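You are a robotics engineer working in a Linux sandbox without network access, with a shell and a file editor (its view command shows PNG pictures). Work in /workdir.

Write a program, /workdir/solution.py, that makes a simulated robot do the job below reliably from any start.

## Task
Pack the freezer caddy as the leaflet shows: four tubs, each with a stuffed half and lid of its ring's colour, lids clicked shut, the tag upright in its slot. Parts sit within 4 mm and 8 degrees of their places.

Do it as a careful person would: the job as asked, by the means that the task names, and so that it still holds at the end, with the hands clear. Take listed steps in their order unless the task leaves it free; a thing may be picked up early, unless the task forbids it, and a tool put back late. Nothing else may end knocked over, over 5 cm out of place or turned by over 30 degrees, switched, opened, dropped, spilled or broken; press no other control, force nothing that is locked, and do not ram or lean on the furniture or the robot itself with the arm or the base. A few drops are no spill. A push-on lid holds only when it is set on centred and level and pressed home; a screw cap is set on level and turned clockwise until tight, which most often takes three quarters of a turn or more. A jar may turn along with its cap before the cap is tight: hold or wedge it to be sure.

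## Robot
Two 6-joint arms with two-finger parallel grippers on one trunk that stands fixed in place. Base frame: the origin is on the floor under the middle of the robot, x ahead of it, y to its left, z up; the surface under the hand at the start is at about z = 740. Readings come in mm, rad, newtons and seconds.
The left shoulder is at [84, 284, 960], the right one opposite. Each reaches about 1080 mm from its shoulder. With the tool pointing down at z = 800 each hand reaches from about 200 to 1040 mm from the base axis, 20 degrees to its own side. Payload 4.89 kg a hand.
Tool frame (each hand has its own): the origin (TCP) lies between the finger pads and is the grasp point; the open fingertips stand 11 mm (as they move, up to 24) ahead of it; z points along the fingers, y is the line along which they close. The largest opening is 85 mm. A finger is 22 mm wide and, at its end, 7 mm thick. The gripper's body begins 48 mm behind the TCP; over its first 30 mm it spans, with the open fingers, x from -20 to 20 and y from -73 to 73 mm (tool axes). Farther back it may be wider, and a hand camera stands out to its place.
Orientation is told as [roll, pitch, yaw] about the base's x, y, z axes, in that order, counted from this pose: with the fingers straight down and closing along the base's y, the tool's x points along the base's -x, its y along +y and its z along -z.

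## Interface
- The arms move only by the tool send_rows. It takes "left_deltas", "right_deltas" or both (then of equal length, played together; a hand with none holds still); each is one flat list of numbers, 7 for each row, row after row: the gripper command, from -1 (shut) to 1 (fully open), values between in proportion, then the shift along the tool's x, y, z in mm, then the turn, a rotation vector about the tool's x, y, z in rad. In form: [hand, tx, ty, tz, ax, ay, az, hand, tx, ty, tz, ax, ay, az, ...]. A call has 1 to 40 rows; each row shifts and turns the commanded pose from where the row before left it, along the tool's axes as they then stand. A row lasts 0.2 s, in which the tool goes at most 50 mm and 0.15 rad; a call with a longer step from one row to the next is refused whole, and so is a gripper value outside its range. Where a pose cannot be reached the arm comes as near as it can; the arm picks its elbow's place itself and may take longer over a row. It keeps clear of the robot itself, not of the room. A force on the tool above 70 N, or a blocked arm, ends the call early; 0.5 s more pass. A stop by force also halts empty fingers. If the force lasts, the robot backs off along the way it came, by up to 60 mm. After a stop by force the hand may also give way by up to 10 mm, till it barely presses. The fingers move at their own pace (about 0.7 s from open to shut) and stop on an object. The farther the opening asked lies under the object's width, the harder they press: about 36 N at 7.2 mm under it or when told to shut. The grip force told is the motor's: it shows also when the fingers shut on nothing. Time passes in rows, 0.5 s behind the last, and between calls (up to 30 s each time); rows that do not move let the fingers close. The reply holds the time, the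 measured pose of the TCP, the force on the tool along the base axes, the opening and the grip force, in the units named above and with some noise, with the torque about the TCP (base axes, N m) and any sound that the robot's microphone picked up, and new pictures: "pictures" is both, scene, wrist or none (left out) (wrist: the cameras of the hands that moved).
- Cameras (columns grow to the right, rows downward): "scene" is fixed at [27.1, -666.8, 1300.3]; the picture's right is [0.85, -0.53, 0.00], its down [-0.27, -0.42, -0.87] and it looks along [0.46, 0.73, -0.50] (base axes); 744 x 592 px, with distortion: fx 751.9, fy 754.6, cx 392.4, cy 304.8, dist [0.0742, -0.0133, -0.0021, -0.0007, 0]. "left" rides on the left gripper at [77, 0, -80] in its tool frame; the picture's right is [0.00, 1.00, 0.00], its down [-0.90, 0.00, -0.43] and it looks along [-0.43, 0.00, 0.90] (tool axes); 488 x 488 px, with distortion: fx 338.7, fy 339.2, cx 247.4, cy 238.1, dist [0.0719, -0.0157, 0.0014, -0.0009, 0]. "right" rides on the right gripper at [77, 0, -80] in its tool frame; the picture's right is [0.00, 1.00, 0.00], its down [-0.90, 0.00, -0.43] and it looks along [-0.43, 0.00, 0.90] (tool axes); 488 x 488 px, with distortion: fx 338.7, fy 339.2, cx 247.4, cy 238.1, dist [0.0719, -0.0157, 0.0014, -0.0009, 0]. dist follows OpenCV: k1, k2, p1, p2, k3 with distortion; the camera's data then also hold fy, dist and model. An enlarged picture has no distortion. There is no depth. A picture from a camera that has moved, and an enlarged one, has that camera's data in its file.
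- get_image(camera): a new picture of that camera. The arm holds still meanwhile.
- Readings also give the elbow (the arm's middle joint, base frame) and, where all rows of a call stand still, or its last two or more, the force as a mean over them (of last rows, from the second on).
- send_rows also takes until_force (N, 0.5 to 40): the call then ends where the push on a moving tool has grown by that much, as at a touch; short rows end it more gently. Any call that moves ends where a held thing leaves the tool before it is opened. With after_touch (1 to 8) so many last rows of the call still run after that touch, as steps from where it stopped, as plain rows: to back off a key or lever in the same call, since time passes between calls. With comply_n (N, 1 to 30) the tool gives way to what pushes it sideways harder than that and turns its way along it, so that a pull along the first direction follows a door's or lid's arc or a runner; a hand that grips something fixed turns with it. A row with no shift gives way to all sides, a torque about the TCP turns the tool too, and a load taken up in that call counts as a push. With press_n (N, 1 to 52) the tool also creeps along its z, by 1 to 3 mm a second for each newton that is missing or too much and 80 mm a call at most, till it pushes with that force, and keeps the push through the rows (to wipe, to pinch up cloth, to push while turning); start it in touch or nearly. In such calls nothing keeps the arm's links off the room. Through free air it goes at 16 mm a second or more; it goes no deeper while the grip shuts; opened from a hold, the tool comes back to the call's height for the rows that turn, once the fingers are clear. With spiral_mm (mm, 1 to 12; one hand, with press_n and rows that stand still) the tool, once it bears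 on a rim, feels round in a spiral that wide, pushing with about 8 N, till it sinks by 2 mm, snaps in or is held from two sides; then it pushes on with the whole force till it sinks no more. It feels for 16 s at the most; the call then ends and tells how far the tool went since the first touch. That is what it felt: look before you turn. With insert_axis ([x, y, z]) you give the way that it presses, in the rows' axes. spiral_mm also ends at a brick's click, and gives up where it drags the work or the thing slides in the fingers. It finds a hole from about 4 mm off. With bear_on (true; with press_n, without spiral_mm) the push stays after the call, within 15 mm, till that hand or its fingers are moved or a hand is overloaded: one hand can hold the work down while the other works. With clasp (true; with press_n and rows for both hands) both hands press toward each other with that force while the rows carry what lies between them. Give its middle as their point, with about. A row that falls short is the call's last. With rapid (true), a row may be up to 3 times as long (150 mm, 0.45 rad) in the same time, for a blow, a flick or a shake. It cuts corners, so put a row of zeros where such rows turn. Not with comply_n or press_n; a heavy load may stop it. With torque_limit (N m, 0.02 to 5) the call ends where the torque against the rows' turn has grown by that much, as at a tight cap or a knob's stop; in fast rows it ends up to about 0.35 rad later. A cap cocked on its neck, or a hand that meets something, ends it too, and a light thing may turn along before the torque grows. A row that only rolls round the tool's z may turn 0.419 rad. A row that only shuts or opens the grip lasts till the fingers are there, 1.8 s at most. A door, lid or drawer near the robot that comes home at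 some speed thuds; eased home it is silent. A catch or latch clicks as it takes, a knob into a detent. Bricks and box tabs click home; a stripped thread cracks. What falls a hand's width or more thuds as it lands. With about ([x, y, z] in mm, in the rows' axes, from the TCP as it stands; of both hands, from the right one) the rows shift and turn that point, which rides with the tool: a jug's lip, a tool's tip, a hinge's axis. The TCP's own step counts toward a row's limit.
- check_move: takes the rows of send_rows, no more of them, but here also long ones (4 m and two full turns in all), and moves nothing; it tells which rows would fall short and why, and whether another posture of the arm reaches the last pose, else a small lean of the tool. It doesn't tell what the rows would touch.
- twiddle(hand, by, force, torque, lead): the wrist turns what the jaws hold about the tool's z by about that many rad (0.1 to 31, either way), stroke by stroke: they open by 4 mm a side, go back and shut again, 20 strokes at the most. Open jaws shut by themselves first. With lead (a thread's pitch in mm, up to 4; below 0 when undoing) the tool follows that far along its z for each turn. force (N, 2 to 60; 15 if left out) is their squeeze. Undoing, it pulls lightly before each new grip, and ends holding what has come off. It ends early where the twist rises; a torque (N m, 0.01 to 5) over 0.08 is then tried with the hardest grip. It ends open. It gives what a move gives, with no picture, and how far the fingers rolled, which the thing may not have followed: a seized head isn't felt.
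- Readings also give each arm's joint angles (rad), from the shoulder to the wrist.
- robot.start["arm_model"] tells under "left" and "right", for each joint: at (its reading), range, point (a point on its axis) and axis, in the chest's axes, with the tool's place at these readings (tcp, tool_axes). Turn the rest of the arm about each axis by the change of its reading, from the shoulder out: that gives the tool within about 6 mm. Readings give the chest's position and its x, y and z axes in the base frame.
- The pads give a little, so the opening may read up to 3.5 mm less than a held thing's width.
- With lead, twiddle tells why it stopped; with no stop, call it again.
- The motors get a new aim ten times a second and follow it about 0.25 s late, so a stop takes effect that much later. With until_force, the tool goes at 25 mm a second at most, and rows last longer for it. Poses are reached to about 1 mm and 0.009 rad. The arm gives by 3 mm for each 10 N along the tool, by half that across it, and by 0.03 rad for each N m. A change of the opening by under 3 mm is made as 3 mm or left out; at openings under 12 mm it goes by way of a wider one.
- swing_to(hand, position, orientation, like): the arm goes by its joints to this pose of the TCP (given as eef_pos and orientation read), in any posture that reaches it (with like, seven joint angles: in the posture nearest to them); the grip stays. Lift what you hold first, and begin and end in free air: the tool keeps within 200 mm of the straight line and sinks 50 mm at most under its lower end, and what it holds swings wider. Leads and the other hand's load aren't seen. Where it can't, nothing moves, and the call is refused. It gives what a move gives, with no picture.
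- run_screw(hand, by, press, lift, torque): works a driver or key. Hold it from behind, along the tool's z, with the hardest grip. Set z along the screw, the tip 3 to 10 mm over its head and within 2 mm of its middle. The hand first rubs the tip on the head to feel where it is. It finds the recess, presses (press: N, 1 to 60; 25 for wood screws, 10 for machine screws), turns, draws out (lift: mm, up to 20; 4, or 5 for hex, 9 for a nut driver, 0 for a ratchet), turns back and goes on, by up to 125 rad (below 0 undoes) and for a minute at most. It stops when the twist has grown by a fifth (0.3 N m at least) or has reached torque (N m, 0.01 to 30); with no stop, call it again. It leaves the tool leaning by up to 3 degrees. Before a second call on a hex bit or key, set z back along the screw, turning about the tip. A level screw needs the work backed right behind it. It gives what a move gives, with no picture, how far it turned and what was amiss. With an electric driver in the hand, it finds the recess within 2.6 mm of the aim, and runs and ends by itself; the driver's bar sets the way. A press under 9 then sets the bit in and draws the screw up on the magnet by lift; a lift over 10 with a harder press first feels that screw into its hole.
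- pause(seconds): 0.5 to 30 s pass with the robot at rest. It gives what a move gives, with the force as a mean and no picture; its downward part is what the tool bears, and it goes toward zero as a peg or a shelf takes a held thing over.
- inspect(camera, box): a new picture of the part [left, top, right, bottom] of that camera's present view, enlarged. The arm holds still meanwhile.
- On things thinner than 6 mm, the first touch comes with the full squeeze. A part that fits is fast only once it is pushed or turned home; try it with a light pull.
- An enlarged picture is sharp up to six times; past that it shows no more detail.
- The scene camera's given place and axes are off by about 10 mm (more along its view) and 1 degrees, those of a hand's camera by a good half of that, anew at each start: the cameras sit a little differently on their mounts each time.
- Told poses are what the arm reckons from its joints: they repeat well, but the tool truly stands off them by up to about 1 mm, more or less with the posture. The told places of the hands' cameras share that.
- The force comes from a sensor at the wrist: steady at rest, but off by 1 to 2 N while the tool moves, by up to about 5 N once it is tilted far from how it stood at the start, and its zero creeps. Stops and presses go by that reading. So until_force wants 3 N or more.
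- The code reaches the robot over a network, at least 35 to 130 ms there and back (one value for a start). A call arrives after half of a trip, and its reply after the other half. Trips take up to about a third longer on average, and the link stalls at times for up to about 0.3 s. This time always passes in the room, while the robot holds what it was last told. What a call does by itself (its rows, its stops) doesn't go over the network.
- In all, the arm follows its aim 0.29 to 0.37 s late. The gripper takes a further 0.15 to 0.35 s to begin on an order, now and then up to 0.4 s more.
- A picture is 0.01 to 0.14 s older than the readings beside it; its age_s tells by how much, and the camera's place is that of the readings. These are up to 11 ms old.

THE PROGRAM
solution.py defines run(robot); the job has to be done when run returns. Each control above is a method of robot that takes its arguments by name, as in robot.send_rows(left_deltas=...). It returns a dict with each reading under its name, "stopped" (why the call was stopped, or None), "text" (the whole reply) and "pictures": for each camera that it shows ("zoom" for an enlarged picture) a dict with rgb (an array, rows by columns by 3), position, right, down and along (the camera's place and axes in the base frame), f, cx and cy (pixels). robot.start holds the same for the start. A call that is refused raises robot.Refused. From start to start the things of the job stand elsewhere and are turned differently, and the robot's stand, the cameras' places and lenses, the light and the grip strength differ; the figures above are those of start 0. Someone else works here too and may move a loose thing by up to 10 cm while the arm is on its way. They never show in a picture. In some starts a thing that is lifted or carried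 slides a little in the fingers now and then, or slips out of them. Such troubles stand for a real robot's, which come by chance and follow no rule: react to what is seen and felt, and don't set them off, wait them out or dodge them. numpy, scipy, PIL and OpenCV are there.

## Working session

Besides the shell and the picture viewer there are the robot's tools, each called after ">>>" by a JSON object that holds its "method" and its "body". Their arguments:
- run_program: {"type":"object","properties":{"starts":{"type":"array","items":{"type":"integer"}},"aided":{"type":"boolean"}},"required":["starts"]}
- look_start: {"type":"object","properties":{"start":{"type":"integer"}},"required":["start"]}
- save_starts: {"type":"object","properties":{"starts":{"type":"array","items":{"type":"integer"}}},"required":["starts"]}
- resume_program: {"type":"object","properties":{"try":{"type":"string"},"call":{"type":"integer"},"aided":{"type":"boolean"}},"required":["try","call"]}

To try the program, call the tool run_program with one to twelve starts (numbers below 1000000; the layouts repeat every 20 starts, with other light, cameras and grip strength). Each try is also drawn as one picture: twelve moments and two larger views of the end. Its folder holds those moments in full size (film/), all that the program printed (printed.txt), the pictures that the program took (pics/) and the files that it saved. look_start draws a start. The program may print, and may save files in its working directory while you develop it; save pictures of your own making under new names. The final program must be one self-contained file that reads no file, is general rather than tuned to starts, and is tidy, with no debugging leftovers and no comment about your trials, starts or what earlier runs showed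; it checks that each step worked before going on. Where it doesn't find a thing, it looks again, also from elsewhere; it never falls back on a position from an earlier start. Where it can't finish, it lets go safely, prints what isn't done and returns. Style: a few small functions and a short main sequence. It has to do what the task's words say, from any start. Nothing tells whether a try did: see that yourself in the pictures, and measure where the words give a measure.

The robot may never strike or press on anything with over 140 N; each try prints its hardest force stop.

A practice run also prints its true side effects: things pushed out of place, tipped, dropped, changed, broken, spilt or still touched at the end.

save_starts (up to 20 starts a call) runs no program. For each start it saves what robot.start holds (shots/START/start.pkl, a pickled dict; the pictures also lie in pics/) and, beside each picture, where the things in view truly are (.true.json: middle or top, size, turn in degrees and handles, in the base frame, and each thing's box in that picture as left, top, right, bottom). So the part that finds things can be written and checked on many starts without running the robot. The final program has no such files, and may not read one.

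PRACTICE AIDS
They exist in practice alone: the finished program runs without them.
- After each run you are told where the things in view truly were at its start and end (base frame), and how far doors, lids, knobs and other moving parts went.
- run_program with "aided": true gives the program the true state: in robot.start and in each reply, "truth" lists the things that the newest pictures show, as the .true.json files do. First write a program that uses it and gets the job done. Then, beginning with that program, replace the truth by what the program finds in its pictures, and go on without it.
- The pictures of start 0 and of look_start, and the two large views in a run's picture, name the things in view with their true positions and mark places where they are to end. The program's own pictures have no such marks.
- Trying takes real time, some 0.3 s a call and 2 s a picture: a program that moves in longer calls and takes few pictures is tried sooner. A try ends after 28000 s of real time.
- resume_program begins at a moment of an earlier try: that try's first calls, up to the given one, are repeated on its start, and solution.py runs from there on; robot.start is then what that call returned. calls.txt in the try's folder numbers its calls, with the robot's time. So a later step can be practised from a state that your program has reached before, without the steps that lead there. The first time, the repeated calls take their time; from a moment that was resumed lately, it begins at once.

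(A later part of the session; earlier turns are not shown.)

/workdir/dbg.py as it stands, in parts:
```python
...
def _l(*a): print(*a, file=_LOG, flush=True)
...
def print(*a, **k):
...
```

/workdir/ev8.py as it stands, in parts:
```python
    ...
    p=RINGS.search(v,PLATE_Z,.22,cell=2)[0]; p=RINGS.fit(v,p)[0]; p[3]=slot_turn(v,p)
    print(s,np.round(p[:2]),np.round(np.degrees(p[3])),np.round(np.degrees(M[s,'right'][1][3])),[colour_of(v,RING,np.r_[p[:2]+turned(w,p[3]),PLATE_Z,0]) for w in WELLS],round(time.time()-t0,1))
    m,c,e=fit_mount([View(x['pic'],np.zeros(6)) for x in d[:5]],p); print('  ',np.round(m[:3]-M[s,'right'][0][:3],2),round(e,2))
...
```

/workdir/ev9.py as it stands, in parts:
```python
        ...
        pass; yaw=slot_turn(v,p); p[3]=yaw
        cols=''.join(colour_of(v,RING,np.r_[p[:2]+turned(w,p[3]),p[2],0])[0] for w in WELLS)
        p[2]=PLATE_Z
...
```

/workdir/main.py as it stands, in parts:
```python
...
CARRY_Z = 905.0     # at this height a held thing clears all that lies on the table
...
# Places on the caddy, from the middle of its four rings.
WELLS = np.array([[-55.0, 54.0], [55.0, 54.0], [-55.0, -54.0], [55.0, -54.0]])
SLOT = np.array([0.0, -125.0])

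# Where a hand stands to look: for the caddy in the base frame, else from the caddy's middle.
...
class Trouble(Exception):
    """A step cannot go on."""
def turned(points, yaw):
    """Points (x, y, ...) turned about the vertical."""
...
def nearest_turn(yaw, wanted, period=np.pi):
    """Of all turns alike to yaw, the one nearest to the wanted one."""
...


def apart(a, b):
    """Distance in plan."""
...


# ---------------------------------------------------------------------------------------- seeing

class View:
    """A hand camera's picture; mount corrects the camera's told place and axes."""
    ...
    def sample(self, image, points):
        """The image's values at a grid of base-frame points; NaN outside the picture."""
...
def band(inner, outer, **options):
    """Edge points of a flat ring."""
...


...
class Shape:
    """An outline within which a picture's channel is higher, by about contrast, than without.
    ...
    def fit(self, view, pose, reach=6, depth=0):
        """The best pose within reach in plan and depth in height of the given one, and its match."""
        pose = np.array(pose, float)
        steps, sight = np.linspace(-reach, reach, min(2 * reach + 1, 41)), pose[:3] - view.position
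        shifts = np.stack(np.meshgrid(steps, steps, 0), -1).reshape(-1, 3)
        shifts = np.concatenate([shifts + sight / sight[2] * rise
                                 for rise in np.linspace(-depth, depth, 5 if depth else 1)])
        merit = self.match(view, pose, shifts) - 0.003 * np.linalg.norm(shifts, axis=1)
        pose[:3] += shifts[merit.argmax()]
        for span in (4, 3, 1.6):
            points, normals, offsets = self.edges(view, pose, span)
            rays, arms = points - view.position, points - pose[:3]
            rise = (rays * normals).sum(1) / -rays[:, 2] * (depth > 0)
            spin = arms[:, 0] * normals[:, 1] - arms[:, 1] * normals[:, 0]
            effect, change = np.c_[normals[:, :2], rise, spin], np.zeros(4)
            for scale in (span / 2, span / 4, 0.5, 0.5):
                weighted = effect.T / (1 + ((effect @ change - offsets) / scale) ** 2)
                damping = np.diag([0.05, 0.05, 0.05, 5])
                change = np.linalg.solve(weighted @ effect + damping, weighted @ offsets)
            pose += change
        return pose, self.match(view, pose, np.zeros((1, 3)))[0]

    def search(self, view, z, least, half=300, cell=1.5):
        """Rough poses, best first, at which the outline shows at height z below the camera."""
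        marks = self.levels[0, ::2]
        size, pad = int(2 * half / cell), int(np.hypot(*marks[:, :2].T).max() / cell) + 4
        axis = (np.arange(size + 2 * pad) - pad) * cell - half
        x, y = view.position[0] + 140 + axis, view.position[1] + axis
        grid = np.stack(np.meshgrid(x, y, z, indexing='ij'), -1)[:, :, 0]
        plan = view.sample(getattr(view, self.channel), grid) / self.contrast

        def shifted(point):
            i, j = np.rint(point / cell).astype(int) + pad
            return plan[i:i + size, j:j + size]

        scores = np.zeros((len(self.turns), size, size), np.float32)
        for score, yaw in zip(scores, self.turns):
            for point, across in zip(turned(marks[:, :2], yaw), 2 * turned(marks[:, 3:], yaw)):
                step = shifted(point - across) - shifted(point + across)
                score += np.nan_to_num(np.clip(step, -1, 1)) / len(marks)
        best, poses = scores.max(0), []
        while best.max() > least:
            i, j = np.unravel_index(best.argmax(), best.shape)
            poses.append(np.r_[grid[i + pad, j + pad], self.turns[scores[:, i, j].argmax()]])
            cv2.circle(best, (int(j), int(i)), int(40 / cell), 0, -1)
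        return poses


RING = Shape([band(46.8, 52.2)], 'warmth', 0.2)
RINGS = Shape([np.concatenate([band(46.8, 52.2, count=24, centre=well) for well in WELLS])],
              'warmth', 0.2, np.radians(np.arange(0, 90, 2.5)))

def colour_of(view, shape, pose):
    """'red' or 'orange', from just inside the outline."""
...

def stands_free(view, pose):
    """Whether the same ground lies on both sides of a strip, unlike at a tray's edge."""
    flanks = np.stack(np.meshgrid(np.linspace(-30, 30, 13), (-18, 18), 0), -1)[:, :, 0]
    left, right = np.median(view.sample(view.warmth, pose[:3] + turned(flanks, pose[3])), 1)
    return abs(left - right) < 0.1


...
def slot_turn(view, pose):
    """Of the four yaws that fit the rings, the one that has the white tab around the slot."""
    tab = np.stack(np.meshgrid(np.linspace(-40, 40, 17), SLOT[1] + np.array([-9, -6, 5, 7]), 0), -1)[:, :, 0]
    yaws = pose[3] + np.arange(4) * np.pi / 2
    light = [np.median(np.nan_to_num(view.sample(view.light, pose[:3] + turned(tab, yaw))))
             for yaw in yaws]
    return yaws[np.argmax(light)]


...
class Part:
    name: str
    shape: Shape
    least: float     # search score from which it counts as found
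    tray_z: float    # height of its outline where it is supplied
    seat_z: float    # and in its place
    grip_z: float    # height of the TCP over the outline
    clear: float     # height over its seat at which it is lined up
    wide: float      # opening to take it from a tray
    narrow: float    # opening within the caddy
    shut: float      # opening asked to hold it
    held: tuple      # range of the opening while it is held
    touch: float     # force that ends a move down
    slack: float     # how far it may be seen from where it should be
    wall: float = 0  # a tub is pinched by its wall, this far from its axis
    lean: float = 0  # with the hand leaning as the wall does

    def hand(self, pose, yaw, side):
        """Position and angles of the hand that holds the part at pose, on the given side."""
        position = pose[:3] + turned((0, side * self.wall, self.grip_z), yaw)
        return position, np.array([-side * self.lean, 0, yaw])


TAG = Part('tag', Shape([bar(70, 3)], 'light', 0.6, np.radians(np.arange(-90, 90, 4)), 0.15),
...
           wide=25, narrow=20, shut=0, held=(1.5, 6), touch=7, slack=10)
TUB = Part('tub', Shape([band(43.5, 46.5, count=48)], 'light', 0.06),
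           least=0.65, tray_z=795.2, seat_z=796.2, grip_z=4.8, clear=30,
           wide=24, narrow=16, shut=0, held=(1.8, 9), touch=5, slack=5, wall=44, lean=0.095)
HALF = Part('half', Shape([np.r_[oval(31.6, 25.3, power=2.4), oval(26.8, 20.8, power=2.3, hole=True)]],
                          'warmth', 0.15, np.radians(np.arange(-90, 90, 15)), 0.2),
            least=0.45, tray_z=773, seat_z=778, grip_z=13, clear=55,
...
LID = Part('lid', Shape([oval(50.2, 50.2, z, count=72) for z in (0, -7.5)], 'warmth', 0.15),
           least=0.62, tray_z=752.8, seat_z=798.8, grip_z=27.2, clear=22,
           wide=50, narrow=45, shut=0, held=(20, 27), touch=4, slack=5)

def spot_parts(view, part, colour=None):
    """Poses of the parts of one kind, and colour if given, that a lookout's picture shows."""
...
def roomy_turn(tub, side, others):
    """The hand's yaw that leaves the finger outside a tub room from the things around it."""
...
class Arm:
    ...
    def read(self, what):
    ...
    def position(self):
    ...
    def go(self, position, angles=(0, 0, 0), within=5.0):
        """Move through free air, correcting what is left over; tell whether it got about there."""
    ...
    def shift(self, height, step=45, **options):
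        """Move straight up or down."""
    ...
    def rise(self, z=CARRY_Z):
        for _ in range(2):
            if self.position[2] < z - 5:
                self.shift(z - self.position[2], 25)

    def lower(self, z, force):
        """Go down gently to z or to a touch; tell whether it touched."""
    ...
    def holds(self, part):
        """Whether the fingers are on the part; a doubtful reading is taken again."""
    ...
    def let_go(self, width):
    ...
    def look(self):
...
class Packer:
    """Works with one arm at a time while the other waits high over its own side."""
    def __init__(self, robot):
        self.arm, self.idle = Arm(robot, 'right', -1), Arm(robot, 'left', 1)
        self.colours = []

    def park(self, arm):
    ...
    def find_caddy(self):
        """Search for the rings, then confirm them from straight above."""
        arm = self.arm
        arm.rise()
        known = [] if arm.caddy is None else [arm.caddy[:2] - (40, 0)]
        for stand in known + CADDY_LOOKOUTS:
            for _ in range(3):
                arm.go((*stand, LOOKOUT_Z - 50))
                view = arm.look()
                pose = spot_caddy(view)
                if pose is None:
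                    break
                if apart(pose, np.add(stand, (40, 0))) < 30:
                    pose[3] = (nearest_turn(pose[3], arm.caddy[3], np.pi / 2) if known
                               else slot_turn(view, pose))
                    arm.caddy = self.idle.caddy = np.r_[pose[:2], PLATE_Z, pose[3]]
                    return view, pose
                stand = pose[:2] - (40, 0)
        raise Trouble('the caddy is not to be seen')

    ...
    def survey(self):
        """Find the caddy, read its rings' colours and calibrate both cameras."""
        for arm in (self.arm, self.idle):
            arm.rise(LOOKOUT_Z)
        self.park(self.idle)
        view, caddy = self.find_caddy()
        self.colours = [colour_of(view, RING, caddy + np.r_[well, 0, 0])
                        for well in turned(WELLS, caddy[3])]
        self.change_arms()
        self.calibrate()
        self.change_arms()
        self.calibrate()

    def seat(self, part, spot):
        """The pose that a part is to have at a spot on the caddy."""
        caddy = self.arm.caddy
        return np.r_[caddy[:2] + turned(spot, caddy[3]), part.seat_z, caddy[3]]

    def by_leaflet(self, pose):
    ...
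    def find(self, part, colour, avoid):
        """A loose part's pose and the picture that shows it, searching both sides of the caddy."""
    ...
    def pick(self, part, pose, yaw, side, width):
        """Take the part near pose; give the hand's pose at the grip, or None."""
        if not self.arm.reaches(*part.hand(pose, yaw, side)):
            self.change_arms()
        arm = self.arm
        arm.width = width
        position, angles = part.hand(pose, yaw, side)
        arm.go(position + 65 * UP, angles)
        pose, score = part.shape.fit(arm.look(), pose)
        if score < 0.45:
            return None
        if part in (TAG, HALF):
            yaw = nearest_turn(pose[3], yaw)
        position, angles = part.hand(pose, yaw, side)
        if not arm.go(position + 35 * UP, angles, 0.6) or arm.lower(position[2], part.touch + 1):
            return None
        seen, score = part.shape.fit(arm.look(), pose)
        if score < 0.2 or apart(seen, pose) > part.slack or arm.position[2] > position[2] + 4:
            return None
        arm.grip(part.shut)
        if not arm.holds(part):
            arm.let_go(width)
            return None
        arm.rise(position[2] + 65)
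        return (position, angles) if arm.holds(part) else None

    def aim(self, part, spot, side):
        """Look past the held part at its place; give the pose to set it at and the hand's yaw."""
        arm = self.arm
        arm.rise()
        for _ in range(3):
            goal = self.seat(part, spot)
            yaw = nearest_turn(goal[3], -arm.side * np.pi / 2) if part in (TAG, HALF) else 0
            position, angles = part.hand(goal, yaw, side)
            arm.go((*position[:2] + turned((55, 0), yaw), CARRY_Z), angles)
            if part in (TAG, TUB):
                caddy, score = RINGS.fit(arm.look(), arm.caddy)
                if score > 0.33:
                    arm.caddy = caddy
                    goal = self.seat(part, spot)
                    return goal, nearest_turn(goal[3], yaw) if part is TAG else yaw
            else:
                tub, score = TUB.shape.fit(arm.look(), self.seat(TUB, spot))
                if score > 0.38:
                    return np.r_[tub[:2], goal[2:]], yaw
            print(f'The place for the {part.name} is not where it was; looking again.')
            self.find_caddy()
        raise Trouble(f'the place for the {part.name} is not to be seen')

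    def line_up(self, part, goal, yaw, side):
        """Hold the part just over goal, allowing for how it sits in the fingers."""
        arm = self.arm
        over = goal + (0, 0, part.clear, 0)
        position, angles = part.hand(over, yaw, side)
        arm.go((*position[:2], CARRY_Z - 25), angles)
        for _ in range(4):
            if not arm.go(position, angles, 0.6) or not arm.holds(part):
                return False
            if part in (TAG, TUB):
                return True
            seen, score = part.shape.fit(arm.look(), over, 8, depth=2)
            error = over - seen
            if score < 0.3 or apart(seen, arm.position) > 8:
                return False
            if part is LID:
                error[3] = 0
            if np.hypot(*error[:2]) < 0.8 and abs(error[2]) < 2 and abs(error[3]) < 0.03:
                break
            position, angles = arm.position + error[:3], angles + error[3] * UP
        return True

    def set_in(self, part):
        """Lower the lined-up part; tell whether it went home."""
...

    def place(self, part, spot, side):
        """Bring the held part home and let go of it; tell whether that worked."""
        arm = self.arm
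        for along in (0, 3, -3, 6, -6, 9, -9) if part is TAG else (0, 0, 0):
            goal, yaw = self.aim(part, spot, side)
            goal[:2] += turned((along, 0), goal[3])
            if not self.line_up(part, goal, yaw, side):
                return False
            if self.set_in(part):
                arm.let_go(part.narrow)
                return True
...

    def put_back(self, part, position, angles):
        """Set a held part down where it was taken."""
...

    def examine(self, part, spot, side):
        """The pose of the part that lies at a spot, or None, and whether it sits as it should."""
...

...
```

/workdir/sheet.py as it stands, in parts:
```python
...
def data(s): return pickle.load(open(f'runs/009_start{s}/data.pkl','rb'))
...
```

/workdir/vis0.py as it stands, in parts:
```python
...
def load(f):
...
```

View /workdir/my/tagface.png

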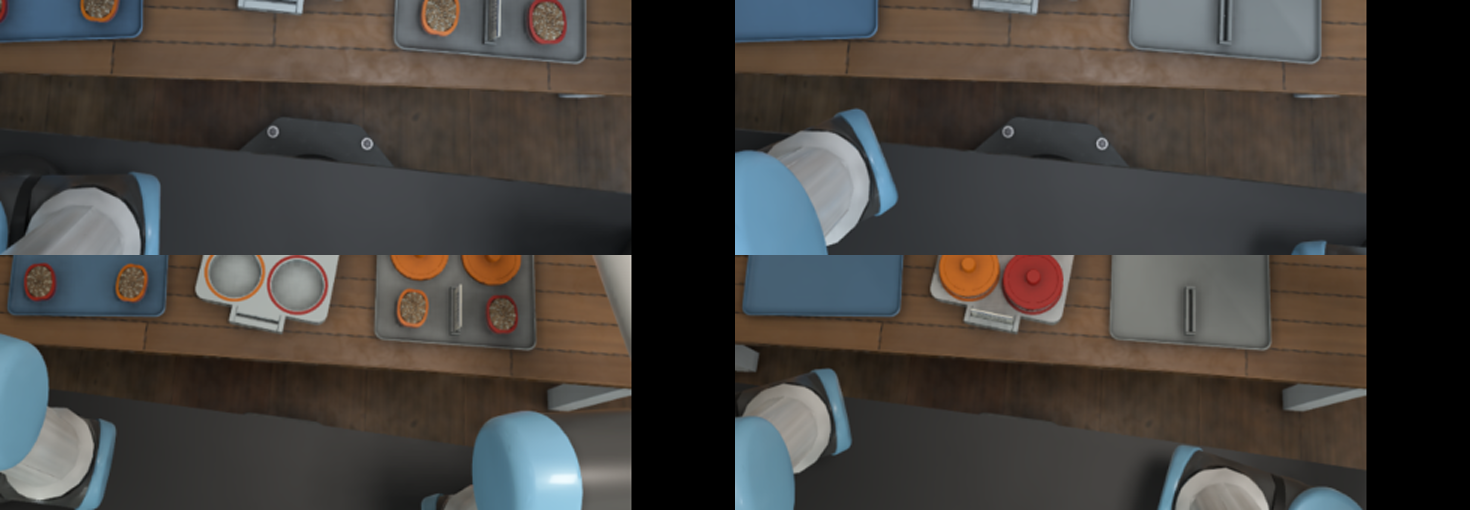

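```bash
cd /workdir && python3 - <<'E'
import pickle,cv2,numpy as np
from main import *
d=pickle.load(open('runs/013_start30/data.pkl','rb'))
out=[]
def face(x,c,yaw,sgn):
    v=View(x['pic'],x['mount'])
    u,z=np.meshgrid(np.linspace(-45,45,540)*sgn,np.linspace(810,745,390))
    P=np.stack([c[0]+u*np.cos(yaw),c[1]+u*np.sin(yaw),z],-1)
    return np.nan_to_num(v.sample(x['pic']['rgb'].astype(np.float32),P)).astype(np.uint8)[...,::-1]
tag=np.array([325.,55]); best=[]
for i,x in enumerate(d):
    v=View(x['pic'],x['mount'])
    if i>17: best.append(((v.position[0]-tag[0])/(v.position[2]-790),abs(v.position[1]-55),i,x['tag']))
b=[q for q in sorted(best) if q[1]<130]
print(b[:3],b[-3:])
for q in b[:2]: out.append(face(d[q[2]],tag,np.radians(86),-1))
f=[(abs(View(x['pic'],x['mount']).position[1]+276),i) for i,x in enumerate(d[:13])]; print(f)
cv2.imwrite('my/tagface.png',np.hstack(out))
E
python3 - <<'E'
import cv2,glob,numpy as np
o=[]
for s in range(20):
    import json
    f=glob.glob(f'/workdir/shots/{s}/pics/*scene.json')[0]; j=json.load(open(f)); print(s,np.round(j['position']),end='; ')
E
```

```text
[(np.float64(-0.06973604248713688), np.float64(59.53473512130764), 91, 'line_up<place'), (np.float64(-0.029596283752212064), np.float64(112.39878117296807), 37, 'examine<fill'), (np.float64(-0.02671311022557065), np.float64(50.86657038523332), 84, 'line_up<place')] [(np.float64(0.9858310950511838), np.float64(112.19995426903748), 43, 'examine<fill'), (np.float64(1.2690257371760314), np.float64(11.923710810060555), 48, 'line_up<place'), (np.float64(1.328991550804633), np.float64(122.30572481101788), 42, 'line_up<place')]
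[(np.float64(276.7), 0), (np.float64(312.7), 1), (np.float64(223.7), 2), (np.float64(402.8), 3), (np.float64(414.2), 4), (np.float64(312.7), 5), (np.float64(210.2), 6), (np.float64(222.9), 7), (np.float64(403.0), 8), (np.float64(414.7), 9), (np.float64(312.2), 10), (np.float64(211.6), 11), (np.float64(5.334069150362382), 12)]
0 [  27. -667. 1300.]; 1 [ 173. -110. 1774.]; 2 [  90.  -32. 1808.]; 3 [ 176.  -45. 1780.]; 4 [ 213. -760. 1369.]; 5 [ 245. -164. 1802.]; 6 [ 378.  -85. 1832.]; 7 [ 115.  131. 1806.]; 8 [ 265.  225. 1837.]; 9 [ 146.  347. 2167.]; 10 [ 186.  259. 1814.]; 11 [ 121. -391. 1653.]; 12 [-208. -801. 2129.]; 13 [-125. -956. 2167.]; 14 [ 301.   70. 1841.]; 15 [ 129. -680. 1422.]; 16 [ 143. -974. 1690.]; 17 [ 262.   49. 1840.]; 18 [  11. -697. 1910.]; 19 [ 229. -724. 1438.]; 
```

View /workdir/my/tagface.png

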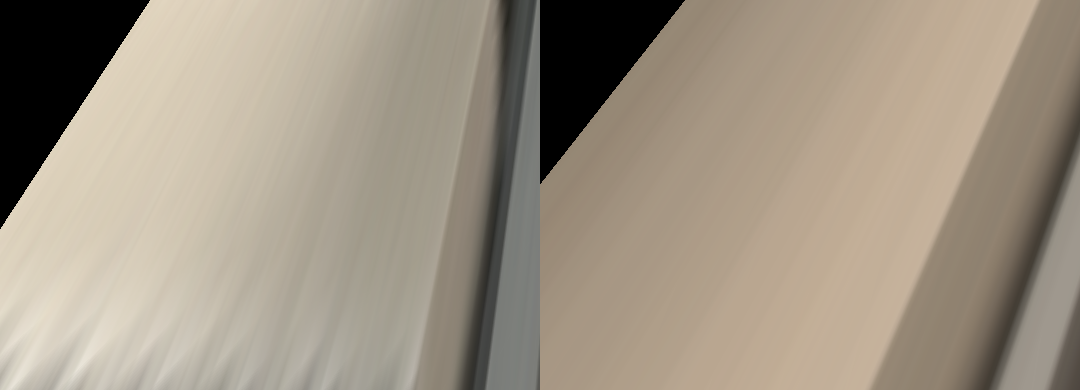

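```bash
cd /workdir && python3 - <<'E'
import cv2,glob,numpy as np
out=[]
for r in ('013_start35','012_start4'):
    fs=sorted(glob.glob(f'runs/{r}/film/*.png'))
    for f in (fs[0],fs[-1]):
        im=cv2.imread(f); h,w=im.shape[:2]; out.append(cv2.resize(im[int(h*.35):int(h*.85),int(w*.25):int(w*.85)],(750,500),interpolation=cv2.INTER_CUBIC))
cv2.imwrite('my/tagface.png',np.vstack([np.hstack(out[:2]),np.hstack(out[2:])]))
E
```

```text
(no output)
```

View /workdir/my/tagface.png

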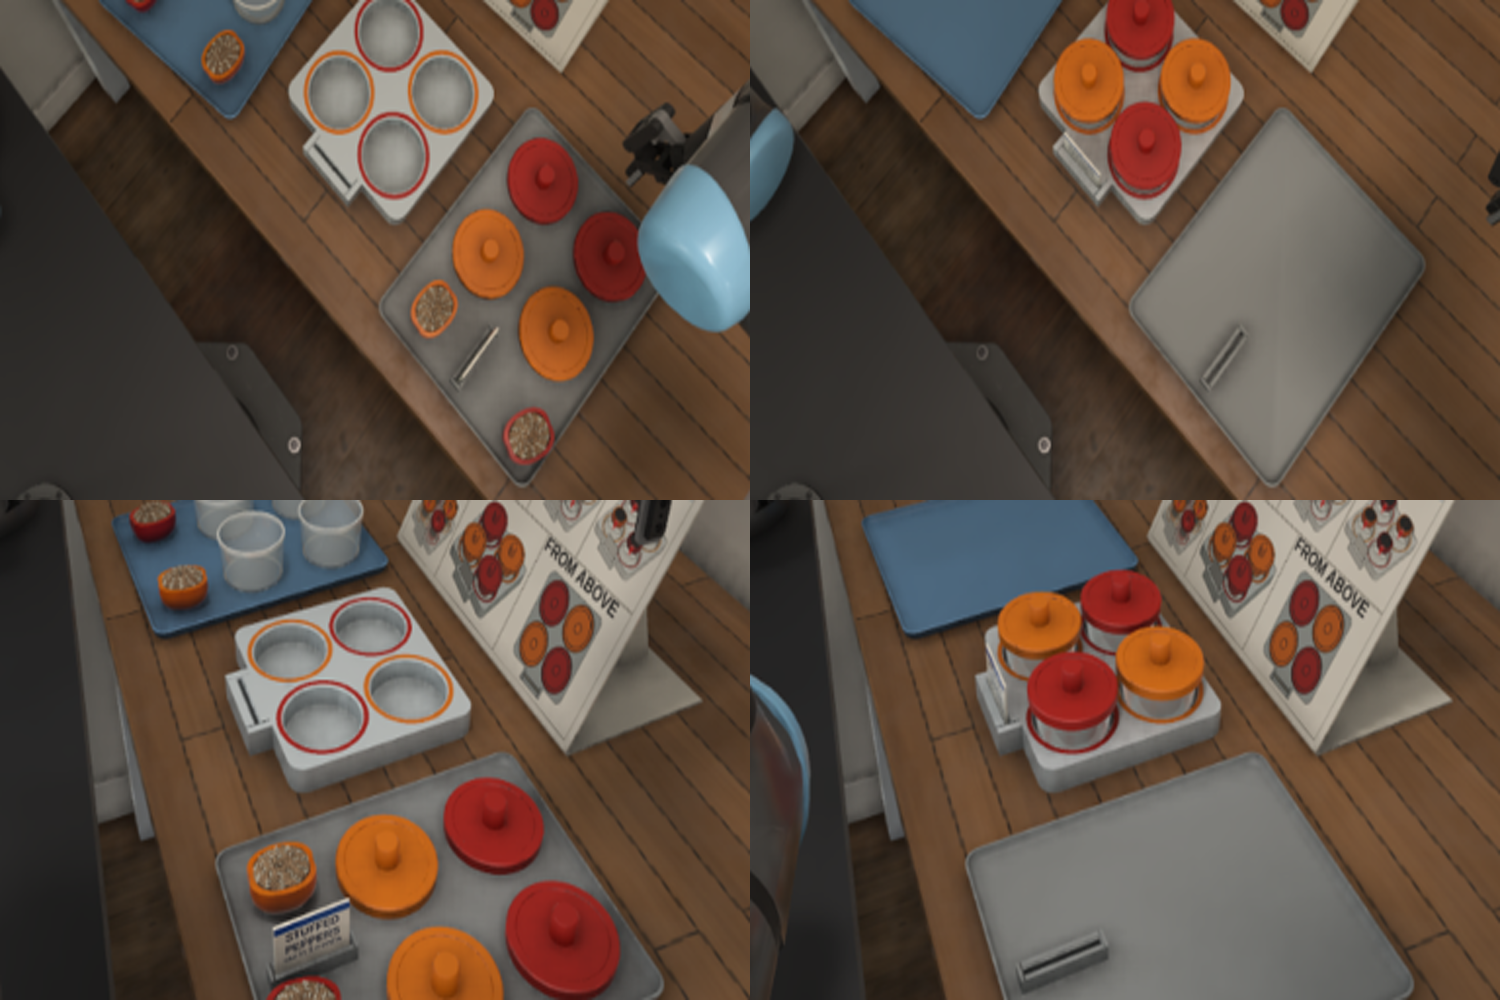

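```bash
cd /workdir && cp main.py my/main_v1.py && python3 - <<'E'
s=open('main.py').read()
def rep(a,b,n=1):
    global s
    assert s.count(a)==n,(a,s.count(a))
    s=s.replace(a,b)
rep('''WELLS = np.array([[-55.0, 54.0], [55.0, 54.0], [-55.0, -54.0], [55.0, -54.0]])
SLOT = np.array([0.0, -125.0])
''','''WELLS = {'well 1': (-55, 54), 'well 2': (55, 54), 'well 3': (-55, -54), 'well 4': (55, -54)}
PLACES = {'slot': (0, -125), **WELLS}
''')
rep('''RINGS = Shape([np.concatenate([band(46.8, 52.2, count=24, centre=well) for well in WELLS])],
              'warmth', 0.2, np.radians(np.arange(0, 90, 2.5)))''','''RINGS = Shape([np.concatenate([band(46.8, 52.2, count=24, centre=xy) for xy in WELLS.values()])],
              'warmth', 0.2, np.radians(np.arange(0, 90, 2.5)))''')
rep('''    tab = np.stack(np.meshgrid(np.linspace(-40, 40, 17), SLOT[1] + np.array([-9, -6, 5, 7]), 0), -1)[:, :, 0]
''','''    tab = lattice(np.linspace(-40, 40, 17), PLACES['slot'][1] + np.array([-9, -6, 5, 7]))
''')
rep('''    flanks = np.stack(np.meshgrid(np.linspace(-30, 30, 13), (-18, 18), 0), -1)[:, :, 0]
    left, right = np.median(view.sample(view.warmth, pose[:3] + turned(flanks, pose[3])), 1)
''','''    flanks = lattice(np.linspace(-30, 30, 13), (-18, 18))
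    left, right = np.median(view.sample(view.warmth, pose[:3] + turned(flanks, pose[3])), 0)
''')
rep('''        grid = np.stack(np.meshgrid(x, y, z, indexing='ij'), -1)[:, :, 0]
''','''        grid = lattice(view.position[0] + 140 + axis, view.position[1] + axis, z)
''')
rep('''        x, y = view.position[0] + 140 + axis, view.position[1] + axis
''','')
rep('''        shifts = np.stack(np.meshgrid(steps, steps, 0), -1).reshape(-1, 3)
        shifts = np.concatenate([shifts + sight / sight[2] * rise
''','''        shifts = np.concatenate([lattice(steps, steps).reshape(-1, 3) + sight / sight[2] * rise
''')
rep('''

# ---------------------------------------------------------------------------------------- seeing''','''

def lattice(xs, ys, z=0.0):
    """A level grid of points, indexed by x, then y."""
    return np.stack(np.meshgrid(xs, ys, z, indexing='ij'), -1)[:, :, 0]


# ---------------------------------------------------------------------------------------- seeing''')
# parts
rep('''    least: float     # search score from which it counts as found
''','''    least: float     # match from which it counts as found on a tray
    sure: float      # and in its place
''')
rep('''    slack: float     # how far it may be seen from where it should be
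''','''    sag: float       # how far it may have slid down in the fingers
    slack: float     # how far off it may seem to lie from between the fingers
''')
rep('''           least=0.55, tray_z=800, seat_z=804, grip_z=1, clear=26,
           wide=25, narrow=20, shut=0, held=(1.5, 6), touch=7, slack=10)''','''           least=0.55, sure=0.7, tray_z=800, seat_z=804, grip_z=1, clear=32,
           wide=25, narrow=20, shut=0, held=(1.5, 6), touch=7, sag=11, slack=10)''')
rep('''           least=0.65, tray_z=795.2, seat_z=796.2, grip_z=4.8, clear=30,
           wide=24, narrow=16, shut=0, held=(1.8, 9), touch=5, slack=5, wall=44, lean=0.095)''','''           least=0.65, sure=0.45, tray_z=795.2, seat_z=796.2, grip_z=4.8, clear=33,
           wide=24, narrow=16, shut=0, held=(1.8, 9), touch=5, sag=9, slack=5, wall=44, lean=0.095)''')
rep('''            least=0.45, tray_z=773, seat_z=778, grip_z=13, clear=55,
            wide=66, narrow=53, shut=49, held=(48, 55), touch=3, slack=2.5)''','''            least=0.45, sure=0.5, tray_z=773, seat_z=778, grip_z=13, clear=55,
            wide=66, narrow=53, shut=49, held=(48, 55), touch=3, sag=4, slack=3)''')
rep('''           least=0.62, tray_z=752.8, seat_z=798.8, grip_z=27.2, clear=22,
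           wide=50, narrow=45, shut=0, held=(20, 27), touch=4, slack=5)''','''           least=0.62, sure=0.42, tray_z=752.8, seat_z=798.8, grip_z=27.2, clear=22,
           wide=50, narrow=45, shut=0, held=(20, 27), touch=4, sag=4, slack=5)''')
rep('''        self.colours = []
''','''        self.colours = {}
        self.undone = [(TAG, 'slot')] + [(part, well) for part in (TUB, HALF, LID) for well in WELLS]
''')
rep('''        self.colours = [colour_of(view, RING, caddy + np.r_[well, 0, 0])
                        for well in turned(WELLS, caddy[3])]
''','''        self.colours = {well: colour_of(view, RING, caddy + turned((*xy, 0, 0), caddy[3]))
                        for well, xy in WELLS.items()}
''')
rep('''        """The pose that a part is to have at a spot on the caddy."""
        caddy = self.arm.caddy
        return np.r_[caddy[:2] + turned(spot, caddy[3]), part.seat_z, caddy[3]]
''','''        """The pose that a part is to have at a place on the caddy."""
        caddy = self.arm.caddy
        return np.r_[caddy[:2] + turned(PLACES[place], caddy[3]), part.seat_z, caddy[3]]

    def hand_side(self, place):
        """A tub is held by the side that faces away from its neighbour."""
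        return np.sign(turned(PLACES[place], self.arm.caddy[3])[1])

    def hand_yaw(self, part, goal):
        """The working hand's yaw at the caddy: along a long part, else straight ahead."""
        return nearest_turn(goal[3], -self.arm.side * np.pi / 2) if part in (TAG, HALF) else 0
''')
rep("def seat(self, part, spot):","def seat(self, part, place):")
rep("        arm.rise(position[2] + 65)\n","        arm.shift(65, 12)\n")
i=s.index("    def aim(self, part, spot, side):"); j=s.index("    def line_up(")
s=s[:i]+'''    def aim(self, part, place):
        """Look past the held part at its place; give the pose to set it at."""
        arm = self.arm
        arm.rise()
        for _ in range(3):
            goal = self.seat(part, place)
            view = self.look_over(part, place, 55)
            if part in (TAG, TUB):
                caddy, score = RINGS.fit(view, arm.caddy)
                if score > 0.3:
                    arm.caddy = caddy
                    return self.seat(part, place)
            else:
                tub, score = TUB.shape.fit(view, self.seat(TUB, place))
                if score > 0.38:
                    return np.r_[tub[:2], goal[2:]]
            print(f'The {place} is not where it was; looking again.')
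            self.find_caddy()
        raise Trouble(f'the {place} is not to be seen')

'''+s[j:]
rep('''    def aim(self, part, place):''','''    def look_over(self, part, place, forward):
        """A picture from above a place, with the hand turned as it holds the part there."""
        arm, goal = self.arm, self.seat(part, place)
        position, angles = part.hand(goal, self.hand_yaw(part, goal), self.hand_side(place))
        arm.rise()
        arm.go((*position[:2] + turned((forward, 0), angles[2]), CARRY_Z), angles)
        return arm.look()

    def aim(self, part, place):''')
rep('''        arm = self.arm
        arm.rise()
        for _ in range(3):
            goal = self.seat(part, place)
            view = self.look_over(part, place, 55)
''','''        arm = self.arm
        for _ in range(3):
            view = self.look_over(part, place, 55)
''')
rep("return np.r_[tub[:2], goal[2:]]","return np.r_[tub[:2], part.seat_z, arm.caddy[3]]")
rep("def line_up(self, part, goal, yaw, side):","def line_up(self, part, goal, side):")
rep("position, angles = part.hand(over, yaw, side)","position, angles = part.hand(over, self.hand_yaw(part, goal), side)")
rep('''        for _ in range(2):
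            if not arm.lower(home - 8, part.touch):
                return False
            if arm.position[2] < home + 4:
''','''        for margin in (4, part.sag):
            if not arm.lower(home - 8, part.touch):
                return False
            if arm.position[2] < home + margin:
''')
i=s.index("    def place(self, part, spot, side):"); j=s.index("    def put_back(")
s=s[:i]+'''    def deliver(self, part, place):
        """Bring the held part home and let go of it; tell whether that worked."""
        for along in (0, -2.5, 2.5, -5, 5, -8, 8) if part is TAG else (0, 0, 0):
            goal = self.aim(part, place)
            goal[:2] += turned((along, 0), goal[3])
            if not self.line_up(part, goal, self.hand_side(place)):
                return False
            if self.set_in(part):
                self.arm.let_go(part.narrow)
                return True
            print(f'The {part.name} did not go home; trying again.')
        return False

'''+s[j:]
i=s.index("    def examine(self, part, spot, side):")
s=s[:i]+'''    def examine(self, part, place):
        """The pose of the part that lies at a place, or None, and whether it sits as it should."""
        goal = self.seat(part, place)
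        for forward in (10, 50):
            view = self.look_over(part, place, forward)
            pose, score = part.shape.fit(view, goal, 9)
            if score > part.sure and part is HALF:
                tub = TUB.shape.fit(view, self.seat(TUB, place), 3)[0]
                return pose, apart(pose, tub) < 2.5 and abs(pose[3] - goal[3]) < 0.09
            if score > part.sure:
                return pose, apart(pose, goal) < 4.5
        return None, False

    def take(self, part, place, tried):
        """Find a loose part for a place and pick it up; give the hand's pose at the grip, or None."""
        pose, view = self.find(part, self.colours[place] if part in (HALF, LID) else None, tried)
        tried.append(pose)
        side = self.hand_side(place)
        yaw = nearest_turn(pose[3], 0) if part in (TAG, HALF) else 0
        if part is TUB:
            yaw = roomy_turn(pose, side, spot_parts(view, TUB) + spot_parts(view, HALF))
        return self.pick(part, pose, yaw, side, part.wide)

    def fill(self, part, place):
        """Get one part to its place, mending what goes wrong on the way."""
        there, tried = None, []
        for _ in range(6):
            if there is None:
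                grip = self.take(part, place, tried)
                if grip is None:
                    print(f'Missed the {part.name}; looking again.')
                    continue
            else:
                yaw = self.hand_yaw(part, there)
                grip = self.pick(part, there, yaw, self.hand_side(place), part.narrow)
            try:
                home = grip is not None and self.deliver(part, place)
            finally:
                if grip is not None and self.arm.width == part.shut and self.arm.holds(part):
                    self.put_back(part, *grip)
            there, sits = self.examine(part, place)
            if sits and (home or part in (TUB, HALF)):
                return
            print(f'The {part.name} is not in its place yet; trying again.')
        raise Trouble('it would not go in')

    def pack(self, part, places):
        """Fill places with one kind of part, coming back once to any that fail; give those done."""
        for place in places * 2:
            if (part, place) in self.undone:
                try:
                    self.fill(part, place)
                    self.undone.remove((part, place))
                except Trouble as why:
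                    print(f'Leaving the {part.name} for the {place}: {why}.')
        return [place for place in places if (part, place) not in self.undone]

    def review(self):
        """Look once more at the tag and the lids."""
        for part, place in [(TAG, 'slot')] + [(LID, well) for well in WELLS]:
            if (part, place) not in self.undone and not self.examine(part, place)[1]:
                self.undone.append((part, place))
                self.pack(part, [place])

    def withdraw(self):
        try:
            self.park(self.arm)
        except (Trouble, self.arm.robot.Refused) as why:
            print(f'The hand could not be withdrawn: {why}.')


def run(robot):
    packer, wells = Packer(robot), list(WELLS)
    try:
        packer.survey()
        packer.pack(TAG, ['slot'])
        for part in (TUB, HALF, LID):
            wells = packer.pack(part, wells)
        packer.review()
    except (Trouble, robot.Refused) as why:
        print(f'Stopping: {why}.')
    packer.withdraw()
    for part, place in packer.undone:
        print(f'Not done: the {part.name} for the {place}.')
    if not packer.undone:
        print('The caddy is packed.')
'''
s=s.replace("f'The {place} is not where it was; looking again.'","f'The place for the {part.name} is not where it was; looking again.'").replace("f'the {place} is not to be seen'","'its place is not to be seen'")
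s=s.replace("f'Leaving the {part.name} for the {place}: {why}.'","f'Leaving the {part.name} ({place}): {why}.'").replace("f'Not done: the {part.name} for the {place}.'","f'Not done: the {part.name} ({place}).'")
open('main.py','w').write(s)
E
sed -i "s/for w in WELLS\]/for w in WELLS.values()]/" ev8.py; sed -i "s/for w in WELLS)/for w in WELLS.values())/" ev9.py; python3 ev8.py | cut -c1-200 | head -12; python3 -m pyflakes main.py 2>/dev/null; awk 'length>100' main.py
cat > inject.py <<'E'

# ---- development only: provoke the recovery paths
import random as _random, os as _os
_rng = _random.Random(_os.urandom(8))
_plan = {('unsit', TAG): _rng.choice([0, 9]), ('unsit', TUB): _rng.randrange(4), ('unsit', HALF): _rng.randrange(4), ('nopress', LID): _rng.randrange(4),
         ('drop', TUB): _rng.randrange(5), ('drop', LID): _rng.randrange(5)}
def _due(kind, part):
    k = (kind, part)
    if k not in _plan: return False
    _plan[k] -= 1
    if _plan[k] == -1: _l('>>> INJECT', kind, part.name); return True
    return False
_ex = Packer.examine
def examine(self, part, place):
    pose, sits = _ex(self, part, place)
    return (pose, False) if sits and _due('unsit', part) else (pose, sits)
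Packer.examine = examine
_pr = Packer.press
_skipped = [False]
def press(self, part):
    _skipped[0] = _due('nopress', part)
    return True if _skipped[0] else _pr(self, part)
Packer.press = press
_de = Packer.deliver
def deliver(self, part, place):
    ok = _de(self, part, place)
    return ok and not _skipped[0]
Packer.deliver = deliver
_pk = Packer.pick
def pick(self, part, pose, yaw, side, width):
    g = _pk(self, part, pose, yaw, side, width)
    if g is not None and width == part.wide and _due('drop', part):
        self.arm.shift(-20); self.arm.grip(part.wide); self.arm.grip(part.shut) if False else None
        return None
    return g
Packer.pick = pick
E
cat main.py dbg.py inject.py > solution.py; python3 -c "import ast;ast.parse(open('solution.py').read())"
```

```text
0 [473. 124.] 92.0 92.0 ['red', 'orange', 'orange', 'red'] 0.7
   [ 0.04  0.03 -0.02] 0.22
   {('tag', None): [[385, -180]], ('tub', None): [], ('half', 'red'): [[364, -260]], ('half', 'orange'): [[378, -105]], ('lid', 'red'): [[602, -109], [607, -233]], ('lid', 'orange'): [[483, -114], [48
   {('tag', None): [], ('tub', None): [[448, 382], [458, 505], [584, 369], [592, 521]], ('half', 'red'): [[355, 530]], ('half', 'orange'): [[343, 373]], ('lid', 'red'): [], ('lid', 'orange'): []} 1.0
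1 [615. -31.] 274.0 -85.0 ['red', 'orange', 'orange', 'red'] 0.7
   [-0.05 -0.01  0.02] 0.27
   {('tag', None): [[485, -328]], ('tub', None): [], ('half', 'red'): [[486, -402]], ('half', 'orange'): [[476, -253]], ('lid', 'red'): [[701, -253], [708, -376]], ('lid', 'orange'): [[581, -260], [58
   {('tag', None): [], ('tub', None): [[560, 199], [561, 323], [680, 198], [681, 322]], ('half', 'red'): [[457, 340]], ('half', 'orange'): [[455, 182]], ('lid', 'red'): [], ('lid', 'orange'): []} 1.1
3 [597. 124.] 94.0 94.0 ['red', 'orange', 'orange', 'red'] 0.7
   [ 0.02 -0.01 -0.  ] 0.25
   {('tag', None): [[481, -187]], ('tub', None): [], ('half', 'red'): [[483, -261]], ('half', 'orange'): [[471, -113]], ('lid', 'red'): [[705, -230], [695, -106]], ('lid', 'orange'): [[576, -117], [58
   {('tag', None): [], ('tub', None): [[532, 490], [552, 368], [651, 510], [671, 387]], ('half', 'red'): [[426, 489]], ('half', 'orange'): [[452, 334]], ('lid', 'red'): [], ('lid', 'orange'): []} 1.0
        """The outline's points that have an edge within reach, their normals, the edges' offsets."""
        """The best pose within reach in plan and depth in height of the given one, and its match."""
    """The pose of the four rings, or None; its height takes up the camera's error along its view."""
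HALF = Part('half', Shape([np.r_[oval(31.6, 25.3, power=2.4), oval(26.8, 20.8, power=2.3, hole=True)]],
        self.undone = [(TAG, 'slot')] + [(part, well) for part in (TUB, HALF, LID) for well in WELLS]
        """Find a loose part for a place and pick it up; give the hand's pose at the grip, or None."""
```

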